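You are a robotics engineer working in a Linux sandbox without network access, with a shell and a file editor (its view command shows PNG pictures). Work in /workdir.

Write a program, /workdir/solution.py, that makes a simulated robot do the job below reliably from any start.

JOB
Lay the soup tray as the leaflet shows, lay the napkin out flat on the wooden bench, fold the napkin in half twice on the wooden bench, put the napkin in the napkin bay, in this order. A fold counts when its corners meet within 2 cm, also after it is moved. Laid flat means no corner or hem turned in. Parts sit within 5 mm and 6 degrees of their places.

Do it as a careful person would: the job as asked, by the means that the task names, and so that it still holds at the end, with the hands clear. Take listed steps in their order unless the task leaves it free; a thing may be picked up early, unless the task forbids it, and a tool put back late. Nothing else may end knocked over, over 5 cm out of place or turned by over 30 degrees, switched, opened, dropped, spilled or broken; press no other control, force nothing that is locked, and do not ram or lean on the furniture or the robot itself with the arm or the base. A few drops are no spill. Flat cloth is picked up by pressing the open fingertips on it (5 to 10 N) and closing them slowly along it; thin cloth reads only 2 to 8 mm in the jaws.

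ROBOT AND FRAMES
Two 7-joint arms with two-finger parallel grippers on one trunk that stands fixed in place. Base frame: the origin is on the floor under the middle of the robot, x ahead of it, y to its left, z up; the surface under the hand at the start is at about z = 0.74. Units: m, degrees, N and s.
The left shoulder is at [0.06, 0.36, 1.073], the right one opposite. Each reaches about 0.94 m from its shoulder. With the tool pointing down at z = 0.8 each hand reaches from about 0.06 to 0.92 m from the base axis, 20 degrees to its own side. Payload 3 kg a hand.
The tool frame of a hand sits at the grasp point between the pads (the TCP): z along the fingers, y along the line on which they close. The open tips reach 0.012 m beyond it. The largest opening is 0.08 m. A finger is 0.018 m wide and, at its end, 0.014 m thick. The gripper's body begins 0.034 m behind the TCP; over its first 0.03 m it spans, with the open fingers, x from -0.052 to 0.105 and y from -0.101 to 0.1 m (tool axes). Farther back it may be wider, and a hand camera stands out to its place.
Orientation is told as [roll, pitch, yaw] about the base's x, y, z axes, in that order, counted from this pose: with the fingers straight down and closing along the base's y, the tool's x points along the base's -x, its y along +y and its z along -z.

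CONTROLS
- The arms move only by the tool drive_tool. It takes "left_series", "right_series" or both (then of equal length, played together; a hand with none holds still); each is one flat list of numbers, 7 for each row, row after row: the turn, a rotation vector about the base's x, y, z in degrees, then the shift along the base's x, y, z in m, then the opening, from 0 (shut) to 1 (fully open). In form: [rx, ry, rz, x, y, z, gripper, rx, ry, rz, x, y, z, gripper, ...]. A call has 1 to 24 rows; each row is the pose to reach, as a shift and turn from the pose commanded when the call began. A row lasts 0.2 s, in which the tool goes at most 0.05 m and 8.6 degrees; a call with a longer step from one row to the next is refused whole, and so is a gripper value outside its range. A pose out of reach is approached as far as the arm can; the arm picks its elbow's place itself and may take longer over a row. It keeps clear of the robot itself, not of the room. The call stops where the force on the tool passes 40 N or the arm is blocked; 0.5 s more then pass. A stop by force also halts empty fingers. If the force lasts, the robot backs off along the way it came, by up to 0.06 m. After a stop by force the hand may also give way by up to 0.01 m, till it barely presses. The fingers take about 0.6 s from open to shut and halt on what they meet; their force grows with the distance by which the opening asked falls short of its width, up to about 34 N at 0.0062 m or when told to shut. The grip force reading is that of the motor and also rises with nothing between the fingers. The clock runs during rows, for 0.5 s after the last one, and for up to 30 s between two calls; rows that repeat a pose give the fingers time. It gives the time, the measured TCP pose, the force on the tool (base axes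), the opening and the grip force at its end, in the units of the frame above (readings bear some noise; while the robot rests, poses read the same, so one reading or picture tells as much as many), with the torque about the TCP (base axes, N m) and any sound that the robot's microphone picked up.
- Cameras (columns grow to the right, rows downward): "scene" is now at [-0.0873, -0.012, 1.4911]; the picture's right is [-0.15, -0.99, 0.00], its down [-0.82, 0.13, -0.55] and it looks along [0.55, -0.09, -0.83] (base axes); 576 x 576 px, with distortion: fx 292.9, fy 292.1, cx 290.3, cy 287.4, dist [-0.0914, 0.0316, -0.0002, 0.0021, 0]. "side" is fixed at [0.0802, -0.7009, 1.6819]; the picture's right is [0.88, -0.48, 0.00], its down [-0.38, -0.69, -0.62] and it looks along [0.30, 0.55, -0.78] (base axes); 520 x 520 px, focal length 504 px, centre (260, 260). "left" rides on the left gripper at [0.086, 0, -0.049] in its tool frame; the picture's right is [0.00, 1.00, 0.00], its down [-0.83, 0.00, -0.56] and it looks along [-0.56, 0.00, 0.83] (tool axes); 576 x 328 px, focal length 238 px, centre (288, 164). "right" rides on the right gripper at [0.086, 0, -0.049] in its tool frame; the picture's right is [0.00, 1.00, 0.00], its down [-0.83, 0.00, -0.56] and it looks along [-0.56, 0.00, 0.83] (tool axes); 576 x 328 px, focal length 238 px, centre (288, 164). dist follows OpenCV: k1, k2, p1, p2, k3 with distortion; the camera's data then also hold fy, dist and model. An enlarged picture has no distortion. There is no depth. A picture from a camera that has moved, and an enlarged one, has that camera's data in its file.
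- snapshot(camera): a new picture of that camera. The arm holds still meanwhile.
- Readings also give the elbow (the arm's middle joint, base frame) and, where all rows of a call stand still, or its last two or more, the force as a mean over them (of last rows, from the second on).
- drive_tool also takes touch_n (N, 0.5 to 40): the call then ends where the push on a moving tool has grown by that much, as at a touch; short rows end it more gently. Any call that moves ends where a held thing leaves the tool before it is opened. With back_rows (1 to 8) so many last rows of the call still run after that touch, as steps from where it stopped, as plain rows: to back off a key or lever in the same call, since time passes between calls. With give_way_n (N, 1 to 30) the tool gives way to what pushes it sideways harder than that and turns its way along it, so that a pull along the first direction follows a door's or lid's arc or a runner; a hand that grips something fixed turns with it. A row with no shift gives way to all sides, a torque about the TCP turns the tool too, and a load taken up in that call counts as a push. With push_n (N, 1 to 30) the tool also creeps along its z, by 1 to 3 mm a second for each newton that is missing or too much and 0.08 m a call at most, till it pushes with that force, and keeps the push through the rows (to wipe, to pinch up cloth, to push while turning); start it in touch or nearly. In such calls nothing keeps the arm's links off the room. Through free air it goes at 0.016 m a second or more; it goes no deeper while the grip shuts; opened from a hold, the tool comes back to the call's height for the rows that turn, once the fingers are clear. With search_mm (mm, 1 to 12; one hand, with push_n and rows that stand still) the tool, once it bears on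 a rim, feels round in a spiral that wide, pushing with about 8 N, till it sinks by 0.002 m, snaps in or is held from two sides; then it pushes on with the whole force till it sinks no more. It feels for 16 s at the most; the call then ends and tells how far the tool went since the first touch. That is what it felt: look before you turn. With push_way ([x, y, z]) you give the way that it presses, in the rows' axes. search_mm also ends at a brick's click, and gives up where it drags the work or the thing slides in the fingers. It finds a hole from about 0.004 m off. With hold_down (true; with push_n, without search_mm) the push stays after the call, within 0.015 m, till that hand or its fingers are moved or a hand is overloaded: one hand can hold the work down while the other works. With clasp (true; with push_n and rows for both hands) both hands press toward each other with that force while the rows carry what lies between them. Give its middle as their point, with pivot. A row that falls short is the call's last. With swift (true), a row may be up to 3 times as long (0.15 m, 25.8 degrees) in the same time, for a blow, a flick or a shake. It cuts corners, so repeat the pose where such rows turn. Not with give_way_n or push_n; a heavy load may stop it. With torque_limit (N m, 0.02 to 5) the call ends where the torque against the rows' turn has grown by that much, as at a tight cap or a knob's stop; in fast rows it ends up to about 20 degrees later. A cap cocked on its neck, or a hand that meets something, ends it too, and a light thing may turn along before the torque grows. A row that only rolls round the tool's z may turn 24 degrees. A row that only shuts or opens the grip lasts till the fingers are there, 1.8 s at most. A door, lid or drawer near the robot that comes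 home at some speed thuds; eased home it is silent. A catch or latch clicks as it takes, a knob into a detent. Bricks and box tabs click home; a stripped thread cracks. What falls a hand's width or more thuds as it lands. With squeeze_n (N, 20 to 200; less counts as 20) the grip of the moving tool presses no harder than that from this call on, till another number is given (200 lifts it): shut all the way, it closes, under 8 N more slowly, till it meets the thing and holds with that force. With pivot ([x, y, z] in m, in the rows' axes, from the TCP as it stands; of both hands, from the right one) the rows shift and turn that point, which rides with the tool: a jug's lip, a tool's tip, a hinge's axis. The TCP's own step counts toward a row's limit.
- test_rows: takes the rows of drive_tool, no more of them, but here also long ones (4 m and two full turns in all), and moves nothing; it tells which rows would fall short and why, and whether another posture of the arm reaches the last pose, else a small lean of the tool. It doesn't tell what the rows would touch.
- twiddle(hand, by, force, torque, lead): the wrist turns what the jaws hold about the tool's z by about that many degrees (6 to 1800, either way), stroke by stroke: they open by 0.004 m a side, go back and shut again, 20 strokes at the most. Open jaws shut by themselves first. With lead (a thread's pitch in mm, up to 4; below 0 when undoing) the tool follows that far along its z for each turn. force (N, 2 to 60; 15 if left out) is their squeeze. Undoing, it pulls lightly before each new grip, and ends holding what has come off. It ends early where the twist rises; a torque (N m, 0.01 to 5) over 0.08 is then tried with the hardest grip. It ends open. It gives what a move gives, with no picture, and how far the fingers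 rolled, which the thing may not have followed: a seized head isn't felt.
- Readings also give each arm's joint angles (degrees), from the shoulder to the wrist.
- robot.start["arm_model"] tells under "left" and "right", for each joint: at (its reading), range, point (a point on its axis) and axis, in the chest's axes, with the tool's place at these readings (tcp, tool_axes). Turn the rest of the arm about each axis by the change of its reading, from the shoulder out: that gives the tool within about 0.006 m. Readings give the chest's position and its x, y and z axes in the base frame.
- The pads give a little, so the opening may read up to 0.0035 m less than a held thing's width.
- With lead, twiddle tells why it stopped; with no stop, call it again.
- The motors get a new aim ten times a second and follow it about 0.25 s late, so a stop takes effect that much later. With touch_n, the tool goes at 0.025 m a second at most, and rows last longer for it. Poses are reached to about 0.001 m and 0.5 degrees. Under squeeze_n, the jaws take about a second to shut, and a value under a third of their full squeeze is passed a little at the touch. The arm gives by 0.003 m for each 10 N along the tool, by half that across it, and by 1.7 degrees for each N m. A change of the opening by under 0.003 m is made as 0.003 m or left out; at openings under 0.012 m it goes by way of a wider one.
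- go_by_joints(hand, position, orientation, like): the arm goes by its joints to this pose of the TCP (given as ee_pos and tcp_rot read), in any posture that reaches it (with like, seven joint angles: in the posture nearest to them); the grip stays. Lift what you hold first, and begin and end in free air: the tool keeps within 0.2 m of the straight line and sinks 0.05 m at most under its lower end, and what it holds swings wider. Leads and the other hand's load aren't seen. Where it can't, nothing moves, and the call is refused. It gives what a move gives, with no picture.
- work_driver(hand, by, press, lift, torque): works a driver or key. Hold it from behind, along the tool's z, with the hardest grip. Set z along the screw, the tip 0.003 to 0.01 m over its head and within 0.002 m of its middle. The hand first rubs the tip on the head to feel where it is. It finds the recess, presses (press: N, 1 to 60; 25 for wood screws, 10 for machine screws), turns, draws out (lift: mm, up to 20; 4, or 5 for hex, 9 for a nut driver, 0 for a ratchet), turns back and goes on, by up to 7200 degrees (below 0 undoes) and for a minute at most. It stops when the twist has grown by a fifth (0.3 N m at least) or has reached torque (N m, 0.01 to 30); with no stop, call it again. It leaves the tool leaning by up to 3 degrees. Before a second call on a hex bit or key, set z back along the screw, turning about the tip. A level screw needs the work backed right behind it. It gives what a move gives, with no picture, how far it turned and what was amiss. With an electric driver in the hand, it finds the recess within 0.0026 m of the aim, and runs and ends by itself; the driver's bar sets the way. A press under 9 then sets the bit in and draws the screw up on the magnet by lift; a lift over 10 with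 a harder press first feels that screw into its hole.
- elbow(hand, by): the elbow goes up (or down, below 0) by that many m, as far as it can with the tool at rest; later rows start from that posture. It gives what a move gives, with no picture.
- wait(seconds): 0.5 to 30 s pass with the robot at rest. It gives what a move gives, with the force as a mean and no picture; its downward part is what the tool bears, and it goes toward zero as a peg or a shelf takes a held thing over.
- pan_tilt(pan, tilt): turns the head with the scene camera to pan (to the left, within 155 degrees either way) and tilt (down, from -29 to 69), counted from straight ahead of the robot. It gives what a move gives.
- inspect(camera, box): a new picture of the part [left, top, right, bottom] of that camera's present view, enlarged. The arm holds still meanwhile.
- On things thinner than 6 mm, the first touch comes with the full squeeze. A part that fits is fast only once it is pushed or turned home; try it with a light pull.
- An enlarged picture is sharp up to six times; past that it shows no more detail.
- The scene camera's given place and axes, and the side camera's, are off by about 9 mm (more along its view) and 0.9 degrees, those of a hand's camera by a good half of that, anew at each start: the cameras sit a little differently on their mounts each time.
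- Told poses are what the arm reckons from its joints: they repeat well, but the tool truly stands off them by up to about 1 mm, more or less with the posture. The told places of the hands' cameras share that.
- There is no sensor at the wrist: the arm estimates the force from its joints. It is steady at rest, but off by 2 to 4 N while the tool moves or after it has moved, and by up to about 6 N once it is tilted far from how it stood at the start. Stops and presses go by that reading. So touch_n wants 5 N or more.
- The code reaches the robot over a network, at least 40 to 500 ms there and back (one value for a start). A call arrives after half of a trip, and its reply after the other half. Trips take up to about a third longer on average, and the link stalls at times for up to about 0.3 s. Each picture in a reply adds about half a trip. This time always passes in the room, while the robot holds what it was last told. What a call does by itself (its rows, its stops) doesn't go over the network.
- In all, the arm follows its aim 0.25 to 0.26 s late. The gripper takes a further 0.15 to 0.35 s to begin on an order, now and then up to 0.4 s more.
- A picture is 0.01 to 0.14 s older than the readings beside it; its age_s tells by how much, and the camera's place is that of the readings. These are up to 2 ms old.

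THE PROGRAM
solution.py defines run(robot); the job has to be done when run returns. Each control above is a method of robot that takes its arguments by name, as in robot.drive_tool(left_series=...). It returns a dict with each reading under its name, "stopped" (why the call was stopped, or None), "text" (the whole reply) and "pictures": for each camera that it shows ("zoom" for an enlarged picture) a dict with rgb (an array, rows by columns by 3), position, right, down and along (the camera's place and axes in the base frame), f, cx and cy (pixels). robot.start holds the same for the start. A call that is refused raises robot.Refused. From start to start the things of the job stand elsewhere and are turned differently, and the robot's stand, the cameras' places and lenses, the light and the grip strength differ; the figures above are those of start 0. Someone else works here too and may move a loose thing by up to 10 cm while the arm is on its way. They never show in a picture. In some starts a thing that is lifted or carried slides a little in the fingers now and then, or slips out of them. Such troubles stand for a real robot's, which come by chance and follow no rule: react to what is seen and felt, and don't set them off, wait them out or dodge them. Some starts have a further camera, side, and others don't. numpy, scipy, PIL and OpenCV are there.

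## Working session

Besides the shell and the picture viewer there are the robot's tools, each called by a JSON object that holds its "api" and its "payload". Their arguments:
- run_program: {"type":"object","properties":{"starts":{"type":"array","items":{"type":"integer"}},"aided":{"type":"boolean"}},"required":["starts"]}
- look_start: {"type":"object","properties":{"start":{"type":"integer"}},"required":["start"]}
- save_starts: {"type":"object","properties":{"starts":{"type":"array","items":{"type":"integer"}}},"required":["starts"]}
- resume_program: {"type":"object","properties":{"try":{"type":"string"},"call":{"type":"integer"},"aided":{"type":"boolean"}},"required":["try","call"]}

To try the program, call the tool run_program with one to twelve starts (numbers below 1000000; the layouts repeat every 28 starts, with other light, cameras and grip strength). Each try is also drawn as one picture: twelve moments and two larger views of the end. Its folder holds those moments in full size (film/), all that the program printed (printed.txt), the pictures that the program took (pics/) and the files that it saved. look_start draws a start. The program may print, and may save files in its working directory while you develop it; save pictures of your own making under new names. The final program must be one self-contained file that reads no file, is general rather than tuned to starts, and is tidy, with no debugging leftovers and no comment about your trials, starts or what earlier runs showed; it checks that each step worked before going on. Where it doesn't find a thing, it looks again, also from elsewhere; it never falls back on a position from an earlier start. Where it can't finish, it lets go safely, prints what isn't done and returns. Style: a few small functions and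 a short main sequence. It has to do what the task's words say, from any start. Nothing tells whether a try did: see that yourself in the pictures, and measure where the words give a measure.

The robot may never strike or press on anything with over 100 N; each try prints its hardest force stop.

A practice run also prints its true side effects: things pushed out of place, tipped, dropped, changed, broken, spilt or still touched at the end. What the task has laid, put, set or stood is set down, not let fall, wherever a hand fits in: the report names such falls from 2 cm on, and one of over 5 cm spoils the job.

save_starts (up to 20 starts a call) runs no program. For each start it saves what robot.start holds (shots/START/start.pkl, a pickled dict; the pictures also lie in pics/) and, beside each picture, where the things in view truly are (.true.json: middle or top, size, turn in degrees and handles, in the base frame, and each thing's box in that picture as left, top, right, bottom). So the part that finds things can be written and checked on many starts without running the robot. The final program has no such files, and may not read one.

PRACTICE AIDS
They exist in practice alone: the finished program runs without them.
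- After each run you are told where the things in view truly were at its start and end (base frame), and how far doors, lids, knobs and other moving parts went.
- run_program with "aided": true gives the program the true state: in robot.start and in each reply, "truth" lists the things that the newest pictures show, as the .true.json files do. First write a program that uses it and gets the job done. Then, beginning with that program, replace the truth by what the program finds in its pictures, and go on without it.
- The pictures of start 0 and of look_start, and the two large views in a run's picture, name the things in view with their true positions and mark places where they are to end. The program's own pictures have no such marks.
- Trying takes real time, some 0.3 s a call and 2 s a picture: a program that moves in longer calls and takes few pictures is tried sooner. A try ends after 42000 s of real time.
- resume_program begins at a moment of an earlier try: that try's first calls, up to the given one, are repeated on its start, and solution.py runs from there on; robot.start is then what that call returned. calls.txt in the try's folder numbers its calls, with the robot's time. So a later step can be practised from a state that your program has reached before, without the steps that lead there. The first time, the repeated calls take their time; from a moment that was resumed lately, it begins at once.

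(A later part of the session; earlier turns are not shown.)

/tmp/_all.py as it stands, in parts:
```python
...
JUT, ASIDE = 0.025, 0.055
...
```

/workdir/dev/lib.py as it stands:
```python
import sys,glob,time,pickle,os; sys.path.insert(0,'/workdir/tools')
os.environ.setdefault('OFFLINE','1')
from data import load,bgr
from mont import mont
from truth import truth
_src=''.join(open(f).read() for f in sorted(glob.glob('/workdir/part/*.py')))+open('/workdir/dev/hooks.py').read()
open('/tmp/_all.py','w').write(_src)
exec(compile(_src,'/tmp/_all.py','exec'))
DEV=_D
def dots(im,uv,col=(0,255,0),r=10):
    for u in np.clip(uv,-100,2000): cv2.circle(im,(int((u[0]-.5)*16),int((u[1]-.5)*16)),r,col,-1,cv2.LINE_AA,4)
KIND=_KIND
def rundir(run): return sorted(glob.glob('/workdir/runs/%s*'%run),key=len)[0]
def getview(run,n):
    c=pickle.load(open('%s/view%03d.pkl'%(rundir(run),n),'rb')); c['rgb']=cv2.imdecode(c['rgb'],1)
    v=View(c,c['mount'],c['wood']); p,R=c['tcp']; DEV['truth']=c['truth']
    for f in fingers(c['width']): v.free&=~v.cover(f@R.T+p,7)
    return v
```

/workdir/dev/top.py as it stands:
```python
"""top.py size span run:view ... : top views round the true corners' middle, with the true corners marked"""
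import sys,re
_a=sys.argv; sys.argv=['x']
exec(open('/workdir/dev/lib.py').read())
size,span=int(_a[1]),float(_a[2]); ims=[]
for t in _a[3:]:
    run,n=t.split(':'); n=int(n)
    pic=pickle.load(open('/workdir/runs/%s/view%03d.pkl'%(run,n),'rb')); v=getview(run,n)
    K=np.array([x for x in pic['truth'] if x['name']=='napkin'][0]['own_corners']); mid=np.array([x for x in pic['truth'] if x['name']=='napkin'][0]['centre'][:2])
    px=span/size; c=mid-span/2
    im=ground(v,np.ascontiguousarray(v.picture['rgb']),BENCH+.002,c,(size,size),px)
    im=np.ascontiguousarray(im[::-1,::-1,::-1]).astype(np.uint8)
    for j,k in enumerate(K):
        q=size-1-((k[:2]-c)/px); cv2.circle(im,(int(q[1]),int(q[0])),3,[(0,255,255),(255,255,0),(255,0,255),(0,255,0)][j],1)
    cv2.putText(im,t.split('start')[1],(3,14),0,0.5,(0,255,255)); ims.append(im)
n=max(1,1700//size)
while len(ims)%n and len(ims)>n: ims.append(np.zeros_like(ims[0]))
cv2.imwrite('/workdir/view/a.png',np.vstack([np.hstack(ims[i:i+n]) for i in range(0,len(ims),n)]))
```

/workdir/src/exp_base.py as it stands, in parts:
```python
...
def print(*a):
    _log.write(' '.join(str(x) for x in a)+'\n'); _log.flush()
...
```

View /workdir/view/b.png

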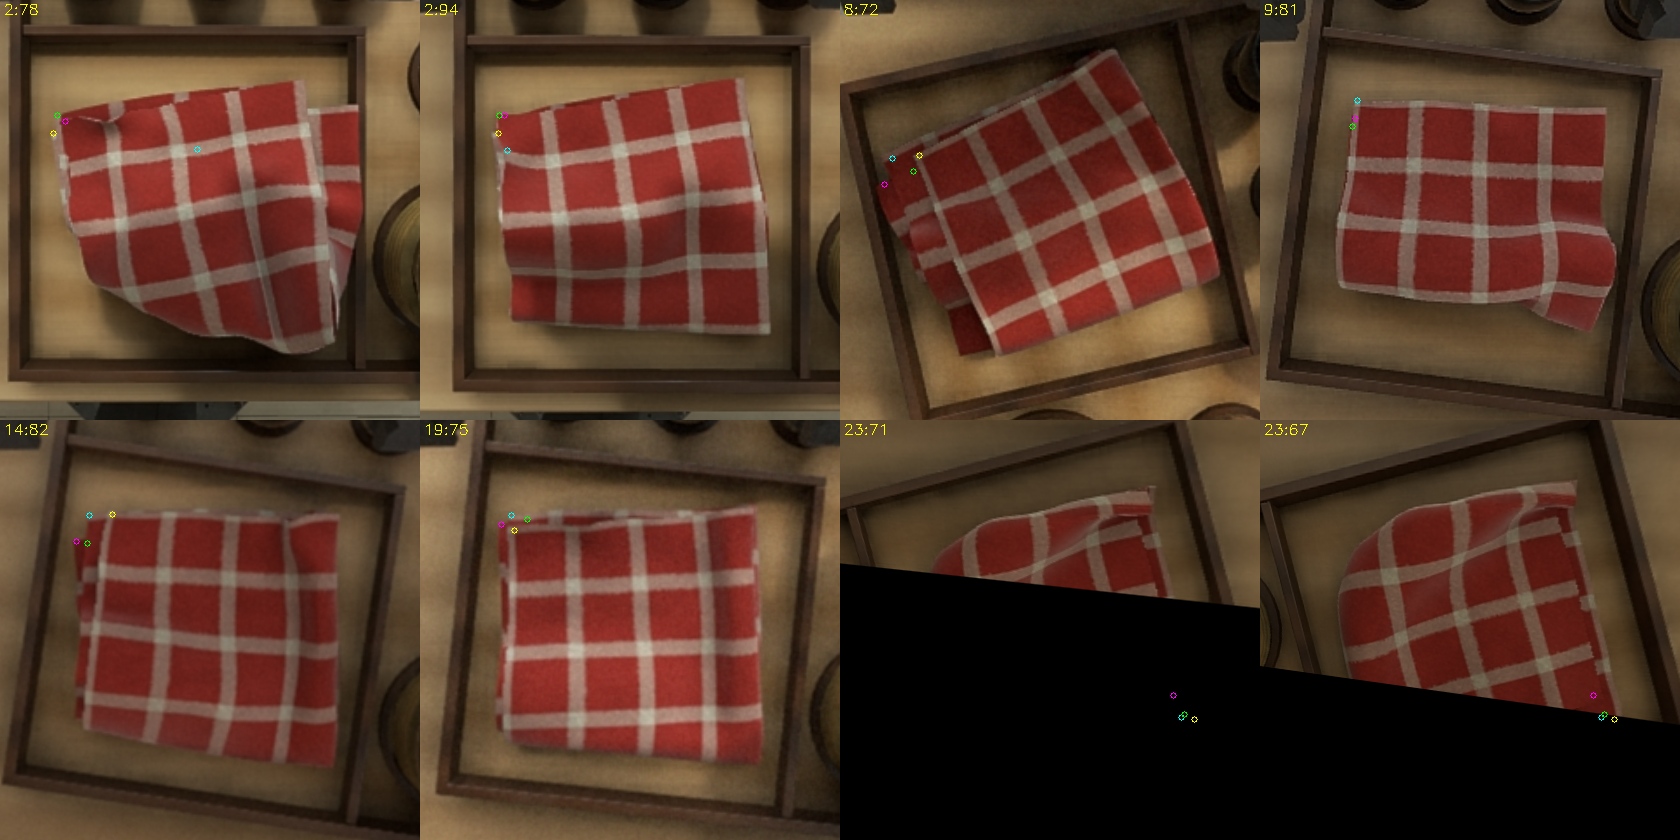

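View /workdir/view/a.png

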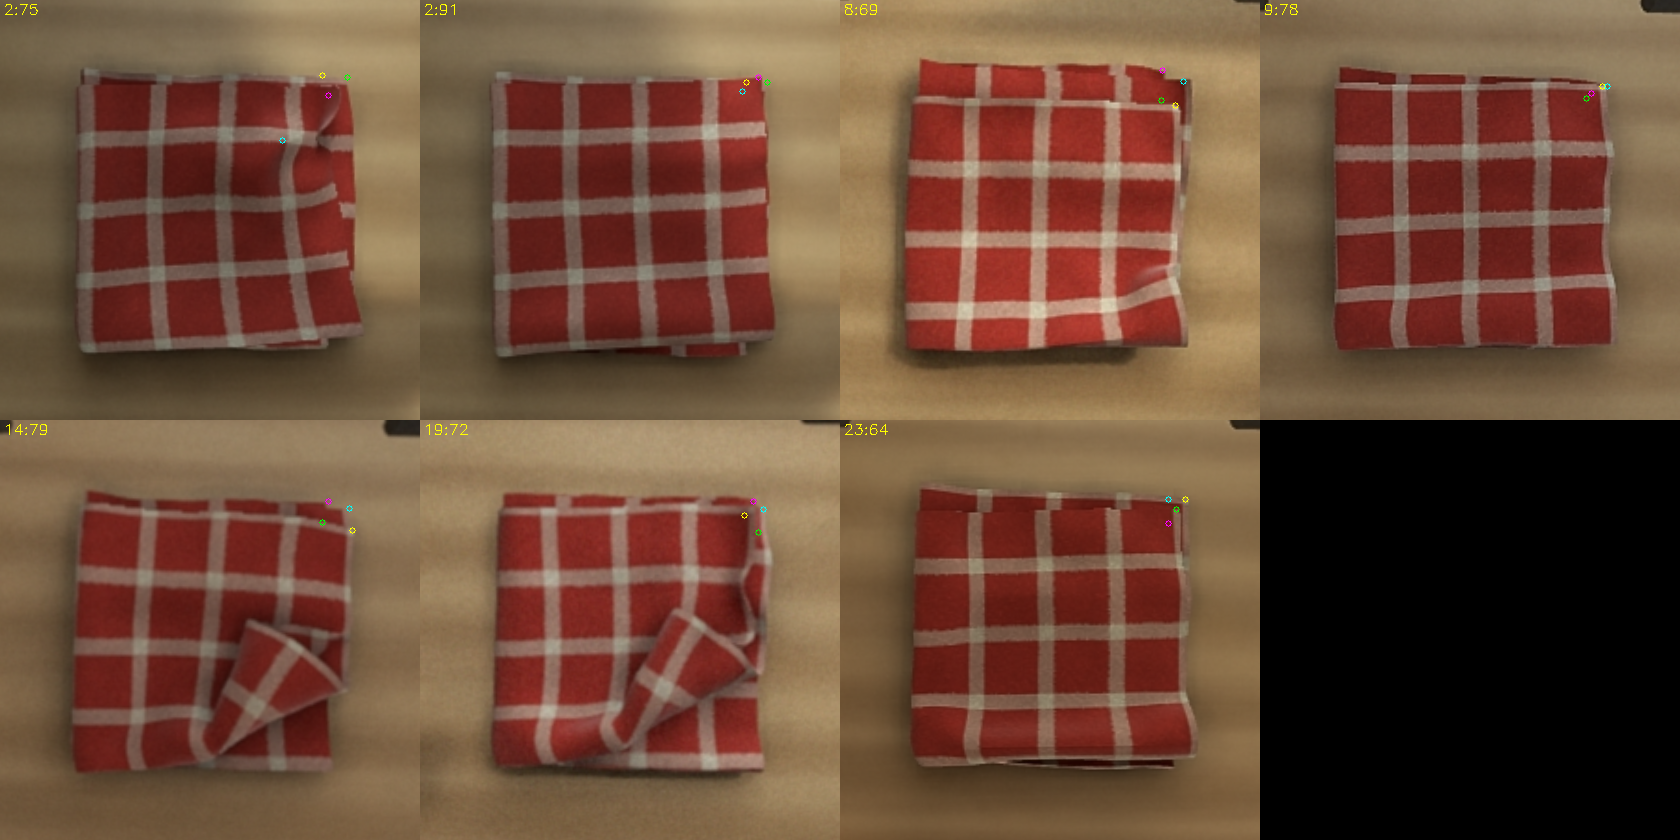

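```bash
cd /workdir && cat > tools/trace.py <<'E'
"""trace.py RUN_startS...: corner offsets from flat to bay. strip: upper minus lower (towards open edge, along the fold)"""
import sys,re,numpy as np
for run in sys.argv[1:]:
    print('==',run); on=False; stage=-1
    for l in open('/workdir/runs/%s/log.txt'%run):
        if l.startswith('STAGE 0'): on=True; stage=0
        if l.startswith('TROUBLE'):
            if on: print('  ',l.strip())
            on=False
        if not on: continue
        if l.startswith(('fold 1','bay')): print('  ',l.strip()[:150])
        m=re.search(r'top ([\d.]+) d (\[.*?\]) K (\[\[.*\]\])',l)
        if not m: continue
        K=np.array(eval(m[3]),float); d=eval(m[2]); tag=' '.join(l.split()[:2]) if l.startswith(('STAGE',' sheet')) else l.split('(')[0].strip()
        if l.startswith('STAGE'):
            stage=int(l.split()[1]); 
            if stage==3: on=False
            if stage: continue
        if max(d)<120: print('   %-10s max %2d top %s'%(tag,max(d),m[1][2:]),(K[:,:2]-K[:,:2].mean(0)).round().astype(int).tolist(),(K[:,2]-740).astype(int).tolist())
        elif min(d)<80:
            P=[(0,1),(3,2)] if d[0]<d[1] else [(0,3),(1,2)]
            print('   %-10s top %s'%(tag,m[1][2:]),[(K[a]-K[b]).astype(int).tolist() for a,b in P],'at',[K[a,:2].astype(int).tolist() for a,b in P])
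        else: print('   %-10s'%tag,d,(K[:,2]-740).astype(int).tolist())
E
python tools/trace.py 081_start{2,8,9,14,19,23}
```

```text
== 081_start2
   STAGE 0    [304, 285, 294, 302, 425, 412] [1, 2, 2, 1]
   fold 1 ([0.5093 0.3308] 61.43 1 0.1392) 0 ([0.52 0.4209] 90 1 0.1392) 2.16 last ([0.6649 0.2359] 60 -1 0.1429)
   pinched    [263, 294, 257, 305, 404, 389] [1, 2, 3, 1]
   hang       top 937 [[43, -1, -7], [6, -8, -4]] at [[681, 287], [678, 553]]
   open       top 768 [[36, -26, 0], [8, -5, 5]] at [[647, 270], [651, 568]]
   sheet v72  top 768 [[36, -26, 0], [8, -5, 5]] at [[647, 270], [651, 568]]
   sheet v73  top 756 [[38, -24, 0], [8, 1, 8]] at [[648, 310], [650, 608]]
   sheet v74  top 756 [[38, -23, 0], [8, 3, 7]] at [[648, 314], [651, 607]]
   face       top 757 [[39, -23, 0], [12, 10, 11]] at [[649, 318], [648, 618]]
   turned     max 64 top 797 [[12, -11], [-25, 14], [3, 12], [10, -14]] [1, 1, 44, 47]
   open       max 55 top 776 [[12, -6], [-24, 20], [4, 4], [8, -20]] [1, 1, 36, 21]
   sheet v75  max 52 top 763 [[12, -2], [-25, 22], [1, -4], [11, -16]] [1, 1, 23, 1]
   sheet v76  max 49 top 761 [[2, 8], [-20, -24], [2, 8], [15, 8]] [-14, 1, 21, -14]
   face       max 54 top 763 [[-1, 14], [-23, -26], [10, 0], [14, 12]] [9, 0, 23, 14]
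   bay (449.8 359.8 40) 0
   over bay   top 042 [[1, -20, 220], [16, 17, -5]] at [[455, -130], [473, -140]]
   in bay     max 95 top 817 [[-2, 25], [-21, -46], [9, 4], [15, 17]] [63, 7, 73, 69]
   open       max 88 top 813 [[-1, 22], [-20, -54], [11, 10], [11, 23]] [44, 6, 41, 35]
   sheet v78  max 90 top 813 [[-2, 24], [-12, -64], [5, 18], [9, 22]] [7, 6, 15, 7]
   STAGE 0    [300, 301, 300, 306, 431, 423] [2, 8, 3, 3]
   fold 1 ([0.5874 0.3464] 60.31 -1 0.1408) 0.1152 ([0.52 0.4209] 90 1 0.1408) 2.195 last ([0.4301 0.4359] 60 1 0.1447)
   pinched    [262, 302, 261, 308, 407, 397] [2, 8, 4, 3]
   hang       top 937 [[34, 37, -3], [12, 0, 3]] at [[737, 317], [677, 564]]
   open       top 767 [[6, -2, 4], [-4, 4, 5]] at [[644, 271], [646, 577]]
   sheet v89  top 757 [[6, -2, 4], [-4, 4, 5]] at [[644, 271], [646, 577]]
   sheet v90  top 757 [[7, -1, 4], [-2, 6, 5]] at [[646, 309], [646, 614]]
   face       top 758 [[7, 0, 5], [0, 0, 10]] at [[646, 310], [646, 615]]
   turned     max 55 top 795 [[3, -1], [-3, 0], [3, 10], [-4, -10]] [6, 1, 55, 33]
   open       max 19 top 772 [[3, 4], [-3, 6], [3, -2], [-3, -8]] [5, 1, 17, 8]
   sheet v91  max 15 top 757 [[0, 4], [-4, 6], [4, -3], [0, -8]] [1, 0, 8, 1]
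   sheet v92  max 22 top 757 [[-3, 2], [-7, -9], [3, 7], [8, 1]] [-7, -11, 0, -8]
   face       max 31 top 767 [[-1, -1], [-10, -5], [4, 2], [8, 4]] [15, 0, 27, 13]
   bay (449.9 359.9 40) 0
   over bay   max 34 top 043 [[0, -1], [-13, 3], [3, -5], [9, 2]] [290, 274, 303, 291]
   in bay     max 32 top 817 [[0, -2], [-12, 2], [4, -4], [9, 3]] [65, 50, 77, 65]
   open       max 22 top 794 [[-1, 0], [-13, -2], [7, -2], [6, 2]] [32, 25, 33, 24]
   sheet v94  max 25 top 786 [[-3, 3], [-14, -3], [8, -1], [8, 2]] [15, 6, 18, 9]
== 081_start8
   STAGE 0    [302, 304, 296, 298, 424, 424] [1, 1, 5, 1]
   fold 1 ([0.5809 0.3109] 52.82 1 0.1399) 0 ([0.52 0.3726] 90 1 0.1399) 2.063 last ([0.7249 0.1912] 50 -1 0.1409)
   pinched    [262, 304, 256, 303, 399, 399] [1, 1, 5, 1]
   hang       top 929 [[-1, 2, -1], [-9, 3, -4]] at [[680, 518], [688, 225]]
   open       top 757 [[-10, -5, 0], [-15, -1, -3]] at [[640, 521], [634, 226]]
   sheet v67  top 757 [[-10, -5, 0], [-15, -1, -3]] at [[640, 521], [634, 226]]
   sheet v68  top 756 [[-12, -2, 3], [-15, 0, -3]] at [[639, 556], [640, 266]]
   face       top 758 [[-10, -8, 5], [-15, 0, -3]] at [[639, 560], [640, 266]]
   turned     max 49 top 790 [[-9, 2], [5, -1], [10, -1], [-5, 0]] [46, 49, 5, 1]
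   open       max 26 top 774 [[-10, -1], [6, -3], [10, 1], [-6, 3]] [21, 24, 5, 1]
   sheet v69  max 22 top 771 [[-9, -2], [5, -8], [11, 4], [-6, 6]] [8, 13, 4, 0]
   sheet v70  max 21 top 769 [[2, -8], [7, 6], [-4, 10], [-4, -8]] [6, 9, 0, -2]
   face       max 22 top 769 [[3, -7], [8, 4], [-5, 9], [-5, -5]] [10, 20, 19, 5]
   bay (462.9 372.9 40) 0
   over bay   max 32 top 040 [[6, -7], [7, -1], [-4, 7], [-9, 2]] [286, 300, 298, 273]
   in bay     max 31 top 814 [[6, -7], [7, -1], [-5, 6], [-9, 2]] [60, 74, 72, 48]
   open       max 42 top 793 [[6, -9], [10, 3], [-6, 7], [-12, -1]] [30, 43, 48, 7]
   sheet v72  max 28 top 776 [[8, -11], [6, 6], [-10, 11], [-2, -7]] [13, 19, 14, 6]
== 081_start9
   STAGE 0    [301, 301, 290, 300, 424, 419] [2, 3, 3, 1]
   fold 1 ([0.5321 0.3131] 50.59 1 0.1389) 0 ([0.52 0.371] 90 1 0.1389) 2.202 last ([0.4471 0.3825] 50 1 0.1391)
   pinched    [260, 306, 255, 304, 402, 396] [2, 3, 3, 1]
   hang       top 935 [[-3, 4, -2], [-22, -11, -10]] at [[680, 517], [708, 241]]
   open       top 756 [[-2, 1, 0], [-4, 5, -1]] at [[644, 521], [639, 223]]
   sheet v76  top 756 [[-2, 1, 0], [-4, 5, -1]] at [[644, 521], [639, 223]]
   sheet v77  top 756 [[-2, -2, -7], [-3, 3, -1]] at [[644, 560], [634, 262]]
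   face       top 756 [[-4, 1, 1], [-3, 3, -1]] at [[643, 565], [634, 263]]
   turned     max 45 top 799 [[2, 2], [2, -4], [0, 0], [-4, 2]] [46, 33, 2, 1]
   open       max 16 top 778 [[1, -4], [2, -6], [0, 3], [-2, 6]] [13, 10, 2, 1]
   sheet v78  max 14 top 760 [[3, -3], [3, -6], [-1, 3], [-4, 6]] [3, 1, 2, 1]
   sheet v79  max 13 top 760 [[3, 2], [5, 2], [-3, -1], [-6, -4]] [0, -3, -1, -2]
   face       max 17 top 759 [[2, 2], [5, 4], [-1, -2], [-7, -3]] [18, 12, 10, 4]
   bay (443 353 40) 0
   over bay   max 15 top 036 [[2, -2], [6, 2], [-2, 2], [-6, 0]] [296, 291, 287, 283]
   in bay     max 18 top 812 [[2, -4], [6, 2], [-2, 2], [-6, 0]] [72, 66, 61, 57]
   open       max 14 top 792 [[6, -1], [5, 1], [-2, -1], [-8, 0]] [24, 21, 26, 24]
   sheet v81  max 17 top 778 [[7, -1], [7, -1], [-4, 0], [-9, 2]] [10, 7, 8, 7]
== 081_start14
   STAGE 0    [295, 303, 292, 300, 423, 418] [1, 10, 1, 1]
   fold 1 ([0.5442 0.3128] 49.04 1 0.1397) 0 ([0.54 0.371] 90 1 0.1397) 2.121 last ([0.6775 0.1927] 50 -1 0.1424)
   pinched    [254, 304, 263, 304, 402, 397] [1, 10, 1, 1]
   hang       top 936 [[-8, 0, 1], [-28, 2, 12]] at [[705, 512], [669, 229]]
   open       top 766 [[-9, 1, -9], [-13, 1, 7]] at [[656, 522], [655, 222]]
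   sheet v77  top 757 [[-9, 1, -9], [-13, 1, 7]] at [[656, 522], [655, 222]]
   sheet v78  top 755 [[-8, -4, -12], [-11, 3, 9]] at [[658, 559], [651, 262]]
   face       top 760 [[-11, 6, -9], [-11, 3, 9]] at [[657, 563], [651, 262]]
   turned     max 50 top 795 [[-5, 0], [1, -7], [8, 3], [-3, 5]] [49, 34, 1, 10]
   open       max 30 top 772 [[-7, -6], [3, -8], [8, 5], [-4, 8]] [25, 14, 1, 9]
   sheet v79  max 22 top 770 [[-9, -8], [4, -6], [8, 6], [-4, 9]] [5, 1, 1, 1]
   sheet v80  max 22 top 766 [[8, -5], [6, 2], [-6, 5], [-8, -2]] [1, -9, -14, -6]
   face       max 21 top 766 [[8, -8], [6, 4], [-6, 7], [-8, -2]] [17, 13, 15, 9]
   bay (441.3 351.3 40) 0
   over bay   max 22 top 037 [[6, -12], [8, 1], [-4, 8], [-8, 3]] [292, 292, 294, 284]
   in bay     max 22 top 812 [[7, -11], [8, 2], [-5, 7], [-9, 3]] [66, 67, 70, 59]
   open       max 26 top 792 [[9, -10], [5, 3], [-7, 7], [-7, -1]] [21, 22, 33, 29]
   sheet v82  max 28 top 781 [[9, -13], [8, 1], [-8, 9], [-9, 2]] [11, 7, 7, 7]
== 081_start19
   STAGE 0    [303, 296, 301, 299, 428, 420] [6, 8, 1, 7]
   fold 1 ([0.5485 0.2324] 109.9 1 0.1389) 0.1963 ([0.54 0.3225] 90 1 0.1389) 2.054 last ([0.5317 0.3785] 20 1 0.1412)
   pinched    [263, 304, 262, 299, 404, 395] [6, 8, 1, 7]
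   hang       top 931 [[-14, 3, -1], [-8, 4, 1]] at [[699, 470], [698, 195]]
   open       top 765 [[0, 1, -9], [-23, -1, 0]] at [[668, 472], [644, 175]]
   sheet v70  top 758 [[0, 1, -9], [-24, -2, 0]] at [[668, 472], [644, 174]]
   sheet v71  top 756 [[0, -15, -13], [-18, -5, 0]] at [[667, 501], [653, 215]]
   face       top 756 [[-11, -4, -10], [-18, -5, 0]] at [[654, 512], [653, 215]]
   turned     max 61 top 798 [[-2, 20], [5, -1], [7, -8], [-10, -12]] [52, 46, 1, 1]
   open       max 34 top 779 [[2, 14], [1, -8], [8, 0], [-10, -4]] [27, 13, 1, 1]
   sheet v72  max 22 top 774 [[0, 6], [3, -5], [8, 1], [-10, -2]] [19, 1, 1, 1]
   sheet v73  max 28 top 765 [[-8, 1], [4, 3], [0, 6], [3, -10]] [18, 2, -8, -1]
   face       max 22 top 765 [[-4, -2], [3, 3], [-2, 7], [3, -9]] [20, 5, 6, 0]
   bay (444 354 40) 0
   over bay   max 29 top 039 [[-2, -13], [6, 3], [-6, 10], [1, 0]] [299, 285, 282, 276]
   in bay     max 30 top 814 [[-4, -13], [6, 4], [-5, 10], [2, -1]] [74, 59, 57, 47]
   open       max 27 top 790 [[0, -7], [2, 3], [-1, 7], [-2, -4]] [34, 22, 28, 7]
   sheet v75  max 16 top 776 [[-5, 0], [4, 2], [-1, 8], [2, -8]] [19, 7, 7, 7]
== 081_start23
   STAGE 0    [305, 293, 299, 302, 423, 424] [1, 3, 1, 3]
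   fold 1 ([0.5476 0.1785] 8.836 -1 0.1379) 0.4766 ([0.52 0.3709] 90 1 0.1379) 2.071 last ([0.6766 0.2603] 100 -1 0.1185)
   pinched    [304, 260, 303, 263, 401, 400] [1, 3, 1, 4]
   hang       top 931 [[6, 2, 1], [23, 27, 5]] at [[684, 517], [716, 247]]
   open       top 757 [[10, 4, 0], [13, 3, 2]] at [[650, 524], [647, 223]]
   sheet v62  top 757 [[10, 4, 0], [13, 3, 2]] at [[650, 524], [647, 223]]
   sheet v63  top 757 [[10, 5, 1], [13, 4, 2]] at [[651, 564], [646, 265]]
   face       top 760 [[12, 2, 5], [14, 4, 2]] at [[650, 567], [647, 265]]
   turned     max 49 top 795 [[5, -4], [6, 3], [-8, -1], [-4, 3]] [44, 3, 1, 50]
   open       max 20 top 774 [[3, -8], [7, 4], [-6, 4], [-3, -1]] [14, 3, 1, 17]
   sheet v64  max 17 top 764 [[5, -6], [5, 4], [-9, 4], [-1, -1]] [3, 2, 1, 4]
   sheet v65  max 18 top 764 [[6, 6], [-3, 4], [-3, -10], [1, 0]] [-2, -3, -1, 2]
   face       max 21 top 764 [[5, 4], [-3, 4], [-2, -6], [1, 0]] [20, 15, 3, 18]
   bay (194.7 284.7 26) 2.472
   over bay   max 19 top 040 [[-5, -6], [0, 3], [8, 3], [-4, 0]] [297, 298, 286, 291]
   in bay     max 18 top 808 [[-4, -7], [0, 3], [8, 3], [-4, 1]] [64, 65, 53, 57]
   open       max 18 top 792 [[-4, -5], [-2, 2], [9, 1], [-3, 1]] [52, 50, 41, 42]
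   sheet v67  max 20 top 787 [[-5, -7], [-4, 1], [10, 6], [-2, -1]] [8, 9, 11, 7]
   sheet v68  max 20 top 787 [[-5, -7], [-4, 1], [10, 6], [-2, -1]] [8, 9, 11, 7]
   sheet v69  max 20 top 787 [[-5, -7], [-4, 1], [10, 6], [-2, -1]] [8, 9, 11, 7]
   sheet v70  max 20 top 787 [[-5, -7], [-4, 1], [10, 6], [-2, -1]] [8, 9, 11, 7]
   sheet v71  max 20 top 787 [[-5, -7], [-4, 1], [10, 6], [-2, -1]] [8, 9, 11, 7]
```

```bash
cd /workdir
R=081_start; python dev/top.py 560 0.46 ${R}2:71 ${R}8:66 ${R}9:75 ${R}14:76 ${R}19:69 ${R}23:61; for s in 2 8 9 14 16 19 23; do echo == $s; grep -B1 "^flat?" runs/081_start$s/log.txt | sed -E 's/ K \[\[.*//; s/whole . \[[^]]*\] NAP//' | grep -v '^--' | paste - - | cut -c1-200; done
```

```text
== 2
 sheet v68 share 0.907  open 0.89 top 0.765 d [298, 280, 265, 286, 404, 394]	flat? 0.9065 [0.2944 0.2643 0.2924 0.2895] [0.009 0.0014 0.0056 0.0103] 0.8227
 sheet v71 share 0.991  open 0.96 top 0.751 d [304, 285, 294, 302, 425, 412]	flat? 0.9913 [0.31 0.2996 0.2906 0.2944] [0.0067 0.0058 0.0076 0.005] 0.9948
 sheet v84 share 0.913  open 0.89 top 0.758 d [290, 269, 193, 299, 342, 393]	flat? 0.9135 [0.2412 0.2996 0.3224 0.2932] [0.01 0.0031 0.0225 0.0103] 0.8841
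 sheet v85 share 1.010  open 0.99 top 0.750 d [292, 284, 294, 306, 423, 408]	flat? 1.01 [0.3065 0.2973 0.2997 0.3029] [0.0053 0.0037 0.0066 0.012] 0.9857
 sheet v88 share 1.015  open 1.00 top 0.748 d [300, 301, 300, 306, 431, 423]	flat? 1.015 [0.3021 0.3016 0.3051 0.2959] [0.005 0.0042 0.0028 0.0018] 1
== 8
 sheet v57 share 0.914  open 0.89 top 0.753 d [249, 271, 301, 276, 378, 396]	flat? 0.9145 [0.267 0.2773 0.3116 0.2927] [0.0031 0.0032 0.0088 0.0095] 0.7511
 sheet v60 share 0.981  open 0.96 top 0.754 d [294, 275, 306, 293, 422, 404]	flat? 0.981 [0.2849 0.2973 0.3009 0.3032] [0.0048 0.0006 0.0072 0.0039] 0.8634
 sheet v63 share 0.991  open 0.97 top 0.759 d [304, 295, 304, 292, 427, 417]	flat? 0.9906 [0.3047 0.3021 0.2806 0.3014] [0.0054 0.0049 0.0025 0.0029] 0.9287
 sheet v66 share 1.013  open 0.99 top 0.748 d [302, 304, 296, 298, 424, 424]	flat? 1.013 [0.3 0.3059 0.3038 0.2957] [0.0055 0.0043 0.006 0.003] 0.9966
== 9
 sheet v72 share 0.950  open 0.93 top 0.756 d [299, 300, 276, 296, 412, 416]	flat? 0.9498 [0.3008 0.3038 0.294 0.2699] [0.0029 0.008 0.0022 0.0036] 0.8487
 sheet v75 share 0.996  open 0.97 top 0.750 d [301, 301, 290, 300, 424, 419]	flat? 0.9961 [0.2975 0.3059 0.3024 0.2902] [0.0022 0.0055 0.0049 0.0043] 0.9525
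== 14
 sheet v75 share 0.905  open 0.89 top 0.755 d [267, 294, 249, 301, 401, 386]	flat? 0.9054 [0.2773 0.3001 0.275 0.2917] [0.0053 0.0059 0.0091 0.0108] 0.8014
 sheet v76 share 0.993  open 0.98 top 0.750 d [295, 303, 292, 300, 423, 418]	flat? 0.9927 [0.3035 0.3037 0.2993 0.2881] [0.0043 0.0033 0.0082 0.0048] 1
== 16
 sheet v71 share 0.985  open 0.97 top 0.751 d [250, 275, 297, 296, 428, 357]	flat? 0.9849 [0.3034 0.3017 0.2938 0.2947] [0.0275 0.0058 0.005 0.0021] 0.9542
 sheet v74 share 0.984  open 0.96 top 0.750 d [261, 268, 298, 298, 429, 361]	flat? 0.9841 [0.3015 0.2957 0.2976 0.2978] [0.0274 0.0068 0.0038 0.0018] 0.9633
 sheet v75 share 1.002  open 0.98 top 0.750 d [263, 266, 303, 298, 432, 361]	flat? 1.002 [0.3055 0.2997 0.2962 0.3026] [0.031 0.0037 0.0042 0.0026] 0.9664
 sheet v79 share 1.002  open 0.98 top 0.753 d [256, 270, 304, 302, 428, 367]	flat? 1.002 [0.3004 0.3009 0.3046 0.2992] [0.0052 0.0315 0.0027 0.0047] 0.9673
== 19
 sheet v59 share 0.975  open 0.96 top 0.754 d [258, 250, 297, 290, 416, 353]	flat? 0.9745 [0.2942 0.2915 0.303 0.3038] [0.0074 0.0315 0.0031 0.0106] 0.896
 sheet v62 share 0.968  open 0.95 top 0.755 d [289, 266, 301, 266, 421, 371]	flat? 0.9684 [0.2979 0.2969 0.2892 0.3033] [0.004 0.0284 0.0045 0.0175] 0.922
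 sheet v63 share 0.978  open 0.96 top 0.755 d [287, 273, 304, 297, 425, 394]	flat? 0.9782 [0.2808 0.2998 0.3025 0.3033] [0.0039 0.0143 0.0052 0.0041] 0.9165
 sheet v66 share 0.992  open 0.97 top 0.752 d [298, 291, 301, 270, 427, 393]	flat? 0.9922 [0.3009 0.3031 0.2905 0.3018] [0.0046 0.0067 0.0038 0.0191] 0.945
 sheet v69 share 1.016  open 1.00 top 0.750 d [303, 296, 301, 299, 428, 420]	flat? 1.016 [0.3007 0.3053 0.2989 0.3] [0.0043 0.0016 0.0019 0.0043] 1
== 23
 sheet v60 share 0.948  open 0.94 top 0.758 d [304, 299, 261, 304, 410, 414]	flat? 0.9484 [0.3004 0.2857 0.2825 0.2982] [0.0049 0.0072 0.0137 0.0039] 0.9582
 sheet v61 share 0.996  open 0.98 top 0.747 d [305, 293, 299, 302, 423, 424]	flat? 0.9959 [0.3027 0.3041 0.2956 0.2916] [0.0038 0.0034 0.0099 0.0035] 1
 sheet v84 share 0.962  open 0.94 top 0.760 d [298, 288, 305, 269, 421, 400]	flat? 0.9616 [0.3046 0.2863 0.2822 0.3073] [0.012 0.0081 0.0106 0.0063] 0.9732
```

View /workdir/view/a.png

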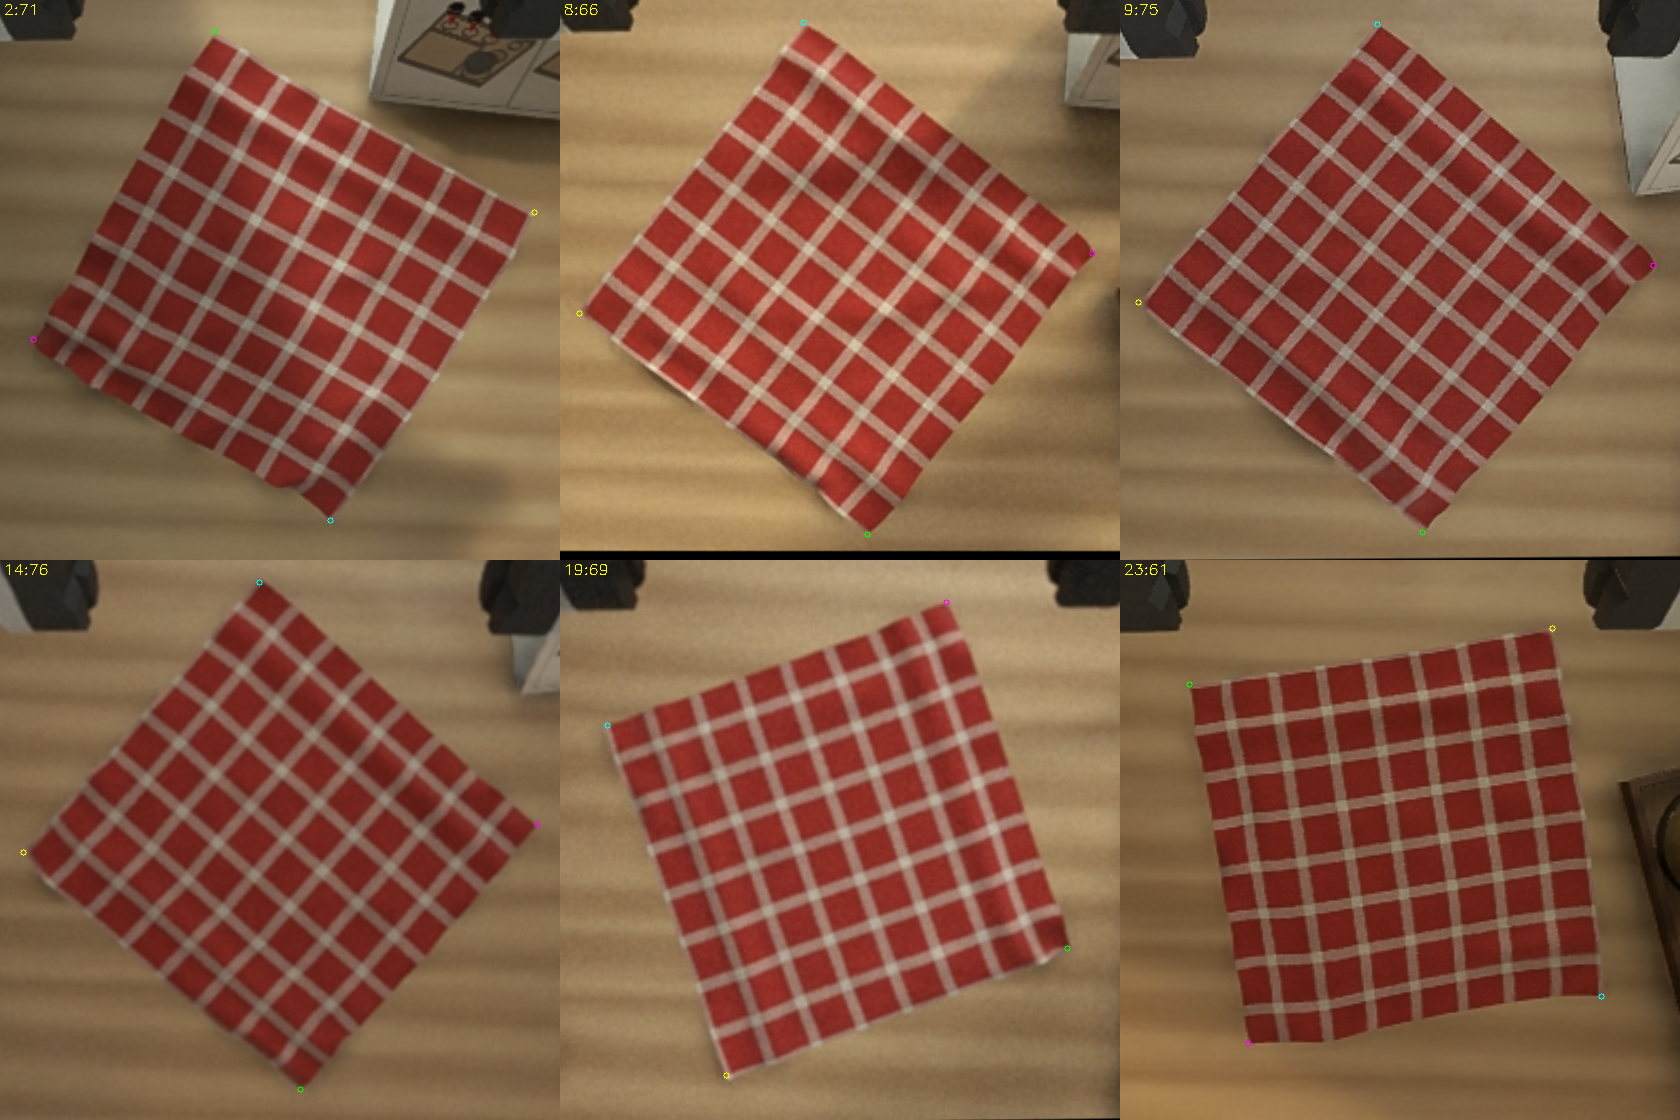

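```bash
cd /workdir && cat part/40_ware.py part/45_find.py
```

```text
# ---------------------------------------------------------------- the tableware

class Shape:
    """A turned piece, given by its cross-section (radius, height in mm), from the foot round to the inside."""

    def __init__(self, section, inner_edges=False, mouth=0):
        corners = np.array(section) / 1000
        self.radius, self.height = corners.max(0)
        self.inner_edges, self.mouth = inner_edges, mouth / 1000
        self.section = np.vstack([np.linspace(a, b, int(np.linalg.norm(b - a) / 0.006) + 1, endpoint=False)
                                  for a, b in zip(corners, corners[1:])] + [corners[-1:]])
        self.ring = np.c_[towards(np.arange(0, 360, 7.5)).T, np.zeros(48)]
        radii, heights = self.section.T[:, :, None, None]
        self.skin = radii * self.ring + (heights - self.height / 2) * UP
        self.round = np.broadcast_to(np.cross(UP, self.ring), self.skin.shape)
        self.slope = unit(np.diff(self.skin, axis=0))
        self.normal = np.cross(self.round[1:], self.slope)
        self.sharp = (self.normal[1:] * self.normal[:-1]).sum(-1) < 0.3
        self.solid = cv2.fillPoly(np.zeros((300, 240), np.uint8), [np.int32(corners * 4000 + [0, 4])], 1)
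        self.solid = cv2.erode(self.solid, np.ones((3, 3)))

    def holds(self, points):
        rows = np.clip((points[..., 2] + self.height / 2) * 4000 + 4.5, 0, 299).astype(int)
        return self.solid[rows, np.minimum(np.hypot(points[..., 0], points[..., 1]) * 4000 + 0.5, 239).astype(int)] > 0

    def outline(self, eye):
        """Points, tangents and outward directions of the edges seen from eye, all in the piece's frame."""
        front = ((eye - self.skin[:-1]) * self.normal).sum(-1) > 0
        rims = (front[1:] != front[:-1]) | (self.sharp & front[1:] & self.inner_edges)
        flanks = front != np.roll(front, 1, axis=1)
        points = np.vstack([self.skin[1:-1][rims], (self.skin[1:] + self.skin[:-1])[flanks] / 2])
        tangents = np.vstack([self.round[1:-1][rims], self.slope[flanks]])
        outward = np.vstack([(self.normal[1:] + self.normal[:-1])[rims], self.normal[flanks]])
        sight = np.arange(0.003, 2.2 * self.radius, 0.002)[:, None] * unit(eye - points)[:, None]
        seen = ~self.holds(points[:, None] + sight).any(1)
        if not self.inner_edges:
            seen &= ((outward * points)[:, :2].sum(1) > 0) & ~self.holds(points[:, None] - sight).any(1)
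        return points[seen], tangents[seen], outward[seen]

    def opening(self):
        """The same for the edge of a vessel's dark mouth."""
        return self.mouth * self.ring + (self.height / 2 - 0.001) * UP, self.round[0], self.ring


SHAPES = {
    "coaster": Shape([(0, 0), (28.2, 0), (28.7, 15), (24.5, 15), (24, 10), (0, 10)], inner_edges=True),
    "stand": Shape([(0, 0), (44.2, 0), (45.5, 24), (38.6, 24), (37.2, 4), (0, 4)], inner_edges=True),
    "bowl": Shape([(0, 0), (28.5, 0), (31, 8), (33.5, 15), (42.5, 30), (47.6, 41), (50.3, 52), (51, 59), (49.5, 62),
                   (48, 60), (47, 48), (39, 31), (27, 10), (0, 6)], mouth=48),
    "lid": Shape([(0, 0), (42, 0), (42, 6), (51.4, 6), (51.8, 9), (30, 18), (9, 23), (9, 30), (13, 30), (13, 40),
                  (11, 42), (0, 42)]),
    "dish": Shape([(0, 0), (16.2, 0), (20, 9), (23.3, 20), (24.4, 29), (24.2, 33), (23.2, 34), (22, 32), (20.5, 18),
                   (14, 5), (0, 5)], mouth=22.2),
    "shaker": Shape([(0, 0), (15.5, 0), (16.7, 1.5), (16.8, 38), (13, 48), (12.6, 56), (10.5, 58), (0, 58)]),
    "tumbler": Shape([(0, 0), (20.5, 0), (23.5, 9), (25.7, 25), (26.2, 50), (25.6, 68), (25, 72), (23.5, 71),
                      (23, 25), (18, 6), (0, 6)], mouth=24.2),
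}


class Piece:
    """A piece of tableware: the middle of its axis, and the axis from its foot to its top."""

    def __init__(self, kind, middle, axis=UP):
        self.kind, self.shape, self.middle, self.axis = kind, SHAPES[kind], np.array(middle), unit(np.array(axis))
        self.axes = swing(UP, self.axis)

    def place(self, points):
        return points @ self.axes.T + self.middle

    def level(self, height):
        """The point of the axis that far above the foot."""
        return self.middle + (height - self.shape.height / 2) * self.axis

    def skin(self):
        return self.place(self.shape.skin[:, ::2].reshape(-1, 3))

    def tilt(self):
        return angle(self.axis, UP)

    def lowest(self):
        return self.skin()[:, 2].min()

    def moved(self, position, rotation):
        """The piece as given in a frame with this pose, in the frame outside it."""
        return Piece(self.kind, rotation @ self.middle + position, rotation @ self.axis)

    def within(self, position, rotation):
        return Piece(self.kind, (self.middle - position) @ rotation, self.axis @ rotation)

    def nudged(self, x):
        return Piece(self.kind, self.middle + x[:3], self.axes @ [x[3], x[4], 1])


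SLIDING = (0.004, 0.004, 1e-4, 1e-3, 1e-3)


def colour_of(kind, view):
    """How much each pixel has the colour of this kind of piece, from 0 to 1."""
    red, yellow, light = view.tint[..., 0], view.tint[..., 1], view.light
    pale = ramp(red + yellow, -0.15, -0.35)
    if kind == "tumbler":
        share = ramp(red, 0.2, 0.35)
    elif kind == "coaster":
        share = ramp(red - 0.3 * yellow, 0.03, 0.09) * ramp(red, 0.35, 0.25) * ramp(light, -1.2, -0.8)
    elif kind == "stand":
        share = ramp(yellow - 0.5 * red, 0.06, 0.15) * ramp(yellow, 0.52, 0.42) * ramp(light, -1.3, -0.9)
    elif kind == "shaker":
        share = pale * ramp(light, -0.5, -0.1)
    else:
        share = np.maximum(ramp(light, -0.7, -1.2) * ramp(red - 0.4 * yellow, 0.22, 0.1), pale * ramp(light, -0.1, -0.5))
    return share.astype(np.float32)


def piece_edges(piece, view, reach):
    """Pairs of points in the piece's frame and the edges found for them. Glossy flanks count for less."""
    shape, eye = piece.shape, (view.eye - piece.middle) @ piece.axes
    lines = [(shape.outline(eye), darker_inside if piece.kind in ("bowl", "lid", "dish") else any_change)]
    if shape.mouth and unit(eye - shape.height / 2 * UP)[2] > 0.25:
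        lines.append((shape.opening(), much_darker_inside))
    pairs = []
    for (points, tangents, outward), contrast in lines:
        edges = Edges(view, piece.place(points), tangents @ piece.axes.T, outward @ piece.axes.T, reach, contrast)
        edges.trust = np.where((points[:, 2] < shape.height / 2 - 0.009) & (shape.mouth > 0), 0.5, 1.0)
        pairs.append((points, edges))
    return pairs


def robust_step(misses, weights, x, slack, tolerance):
    """The x that makes the weighted misses small, far ones counting for little, and stays within about slack of zero."""
    first = misses(x)
    slopes = np.array([(misses(x + step) - first) / 1e-4 for step in 1e-4 * np.eye(len(x))]).T
    hold, change = 1 / np.square(slack), np.zeros(len(x))
    for _ in range(6):
        w = weights / (1 + ((first + slopes @ change) / tolerance) ** 2)
        change = -np.linalg.solve(slopes.T @ (w[:, None] * slopes) + np.diag(hold), slopes.T @ (w * first) + hold * x)
    return x + change


def fit_piece(guess, views, slack=(0.01, 0.01, 0.005, 0.2, 0.2), reaches=(0.008, 0.005, 0.003, 0.002)):
    """Move the piece onto its edges in the views; slack is how far each of place and tilt may give.

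    The result's match is the share of its outline that lies on an edge.
    """
    def misses(x):
        moved = guess.nudged(x)
        return np.concatenate([e.misses(moved.place(points)) / e.view.scale(guess.middle) for points, e in found])

    views = [view for view in views if view.sample(np.ones_like(view.free), view.project(guess.skin())).mean() > 0.3]
    x, match = np.zeros(5), 0.0
    for reach in reaches if views else ():
        found = [pair for view in views for pair in piece_edges(guess.nudged(x), view, reach)]
        weight, trust, shown = (np.concatenate([getattr(e, name) for _, e in found]) for name in ("weight", "trust", "shown"))
        x = robust_step(misses, (weight * trust) ** 2 * len(views) / max(len(weight), 30) / 1.5e-4 ** 2, x, slack, reach / 2.5)
        match = (ramp(abs(misses(x)), 0.0016, 0.0006) * weight).sum() / max(shown.sum(), 30)
    piece = guess.nudged(x)
    piece.match = match
    return piece


def coloured_share(piece, views):
    """The share of the piece's pixels that have its colour, less that of the pixels round it."""
    shares = []
    for view in views:
        inside = view.cover(piece.skin()) & view.free
        around = view.cover(piece.skin(), 4) & ~view.cover(piece.skin(), 1) & view.free
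        if inside.sum() > 30 and around.any():
            colour = colour_of(piece.kind, view)
            shares.append(colour[inside > 0].mean() - 0.5 * (piece.kind != "stand") * colour[around > 0].mean())
    return np.mean(shares) if shares else 0.0


def likely_spots(kind, views, middle, size, count):
    """The places on the bench where a round patch of this kind's colour shows in all views."""
    shape, pitch = SHAPES[kind], 0.003
    radius = {"shaker": 0.012, "stand": 0.0385}.get(kind, shape.radius)
    height = {"lid": 0.018, "shaker": 0.05}.get(kind, 0.8 * shape.height + 0.007)
    rings = np.hypot(*np.mgrid[-22:23, -22:23]) * pitch
    disc, rim = rings < radius, (rings > radius) & (rings < radius + 0.008)
    corner, cells = np.asarray(middle[:2]) - size / 2, (int(size / pitch),) * 2
    spots = []
    for z in (height, 0.02) if kind in ("shaker", "tumbler") else (height,):
        total, seen = 0, 0
        for view in views:
            colour = colour_of(kind, view) * (ramp(view.light, 0.3, -0.5) if kind == "stand" else 1)
            free = ground(view, view.free.astype(np.float32), BENCH + z, corner, cells, pitch)
            total, seen = total + free * ground(view, colour, BENCH + z, corner, cells, pitch), seen + free
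        response = cv2.filter2D(total / np.maximum(seen, min(len(views), 1.5)), -1, disc / disc.sum() - 0.9 * rim / rim.sum())
        peaks = np.argwhere((response == cv2.dilate(response, np.ones((13, 13)))) & (response > 0.08))
        spots += [(response[i, j], *(corner + pitch * np.array([i, j]))) for i, j in peaks]
    return [np.array(spot[1:]) for spot in sorted(spots, reverse=True)[:count]]


def best_of(fits):
    return max(fits, key=lambda piece: piece.match - (piece.lowest() < BENCH - 0.007))


def fit_upright(kind, xy, levels, views):
    """The best fit of a piece that stands on one of these levels, near this place."""
    shifts = [(0, 0)] + [0.008 * towards(a) for a in range(0, 360, 90)] * SHAPES[kind].inner_edges
    return best_of(fit_piece(Piece(kind, at(xy[:2] + shift, z + SHAPES[kind].height / 2)), views, (0.01, 0.01, *SLIDING[2:]))
                   for z in levels for shift in shifts)


def best_fit(kind, xy, levels, views):
    """The piece near this place: upright if that fits about as well as tilted or, the small ones, on its side."""
    upright = fit_upright(kind, xy, levels, views)
    fits = [fit_piece(upright, views)]
    if kind in ("dish", "shaker", "tumbler"):
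        middle, rise = at(xy, levels[0] + 0.9 * SHAPES[kind].radius), 0.45 if kind == "dish" else 0.0
        fits += [fit_piece(Piece(kind, middle, at(towards(a), rise)), views) for a in range(0, 360, 45)]
    first = best_of(fits)
    shakes = [[0, 0, 0, *0.3 * towards(a)] for a in range(0, 360, 90)] + [[*d * first.axis, 0, 0] for d in (-0.008, 0, 0.008)]
    guesses = [first.nudged(np.array(x)) for x in shakes] + [Piece(kind, first.middle, -first.axis)] * int(first.tilt() > 45)
    piece = best_of(fit_piece(guess, views) for guess in guesses)
    if piece.tilt() < 30:
        upright = best_of([upright] + [fit_piece(Piece(kind, at(piece.middle, z + piece.shape.height / 2)), views, SLIDING) for z in levels])
        note("   upright", kind, upright.match / (piece.match + 1e-9), piece.tilt(), piece.match)  # DEV
        if upright.match > 0.85 * piece.match or (piece.tilt() < 4 and np.linalg.norm(piece.middle - upright.middle) < 0.005):
            piece = upright
    piece.colour = coloured_share(piece, views)
    return piece


def convincing(piece):
    match, colour = {"dish": (0.5, 0.6), "lid": (0.6, 0.6), "shaker": (0.5, 0.12)}.get(piece.kind, (0.38, 0.5))
    return piece.match > match and piece.colour > colour and piece.lowest() > BENCH - 0.007


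def search_pieces(kind, count, views, bench, middle, size):
    """Up to count further pieces of this kind in a square of the bench."""
    def free(xy):
        clear = (distance(xy, p.middle) > 0.7 * (p.shape.radius + SHAPES[kind].radius) for p in bench.pieces + found)
        return bench.room(xy) and all(clear)

    views, found = [view.without(bench.pieces) for view in views], []
    spots = [xy for xy in likely_spots(kind, views, middle, size, 20) if free(xy)][:count + 2]
    for piece in sorted((best_fit(kind, xy, bench.levels(xy), views) for xy in spots), key=lambda p: -p.match - 0.5 * p.colour):
        note_piece("candidate", piece)  # DEV
        if len(found) < count and convincing(piece) and piece.lowest() < BENCH + 0.025 and free(piece.middle):
            found.append(piece)
    return found
```

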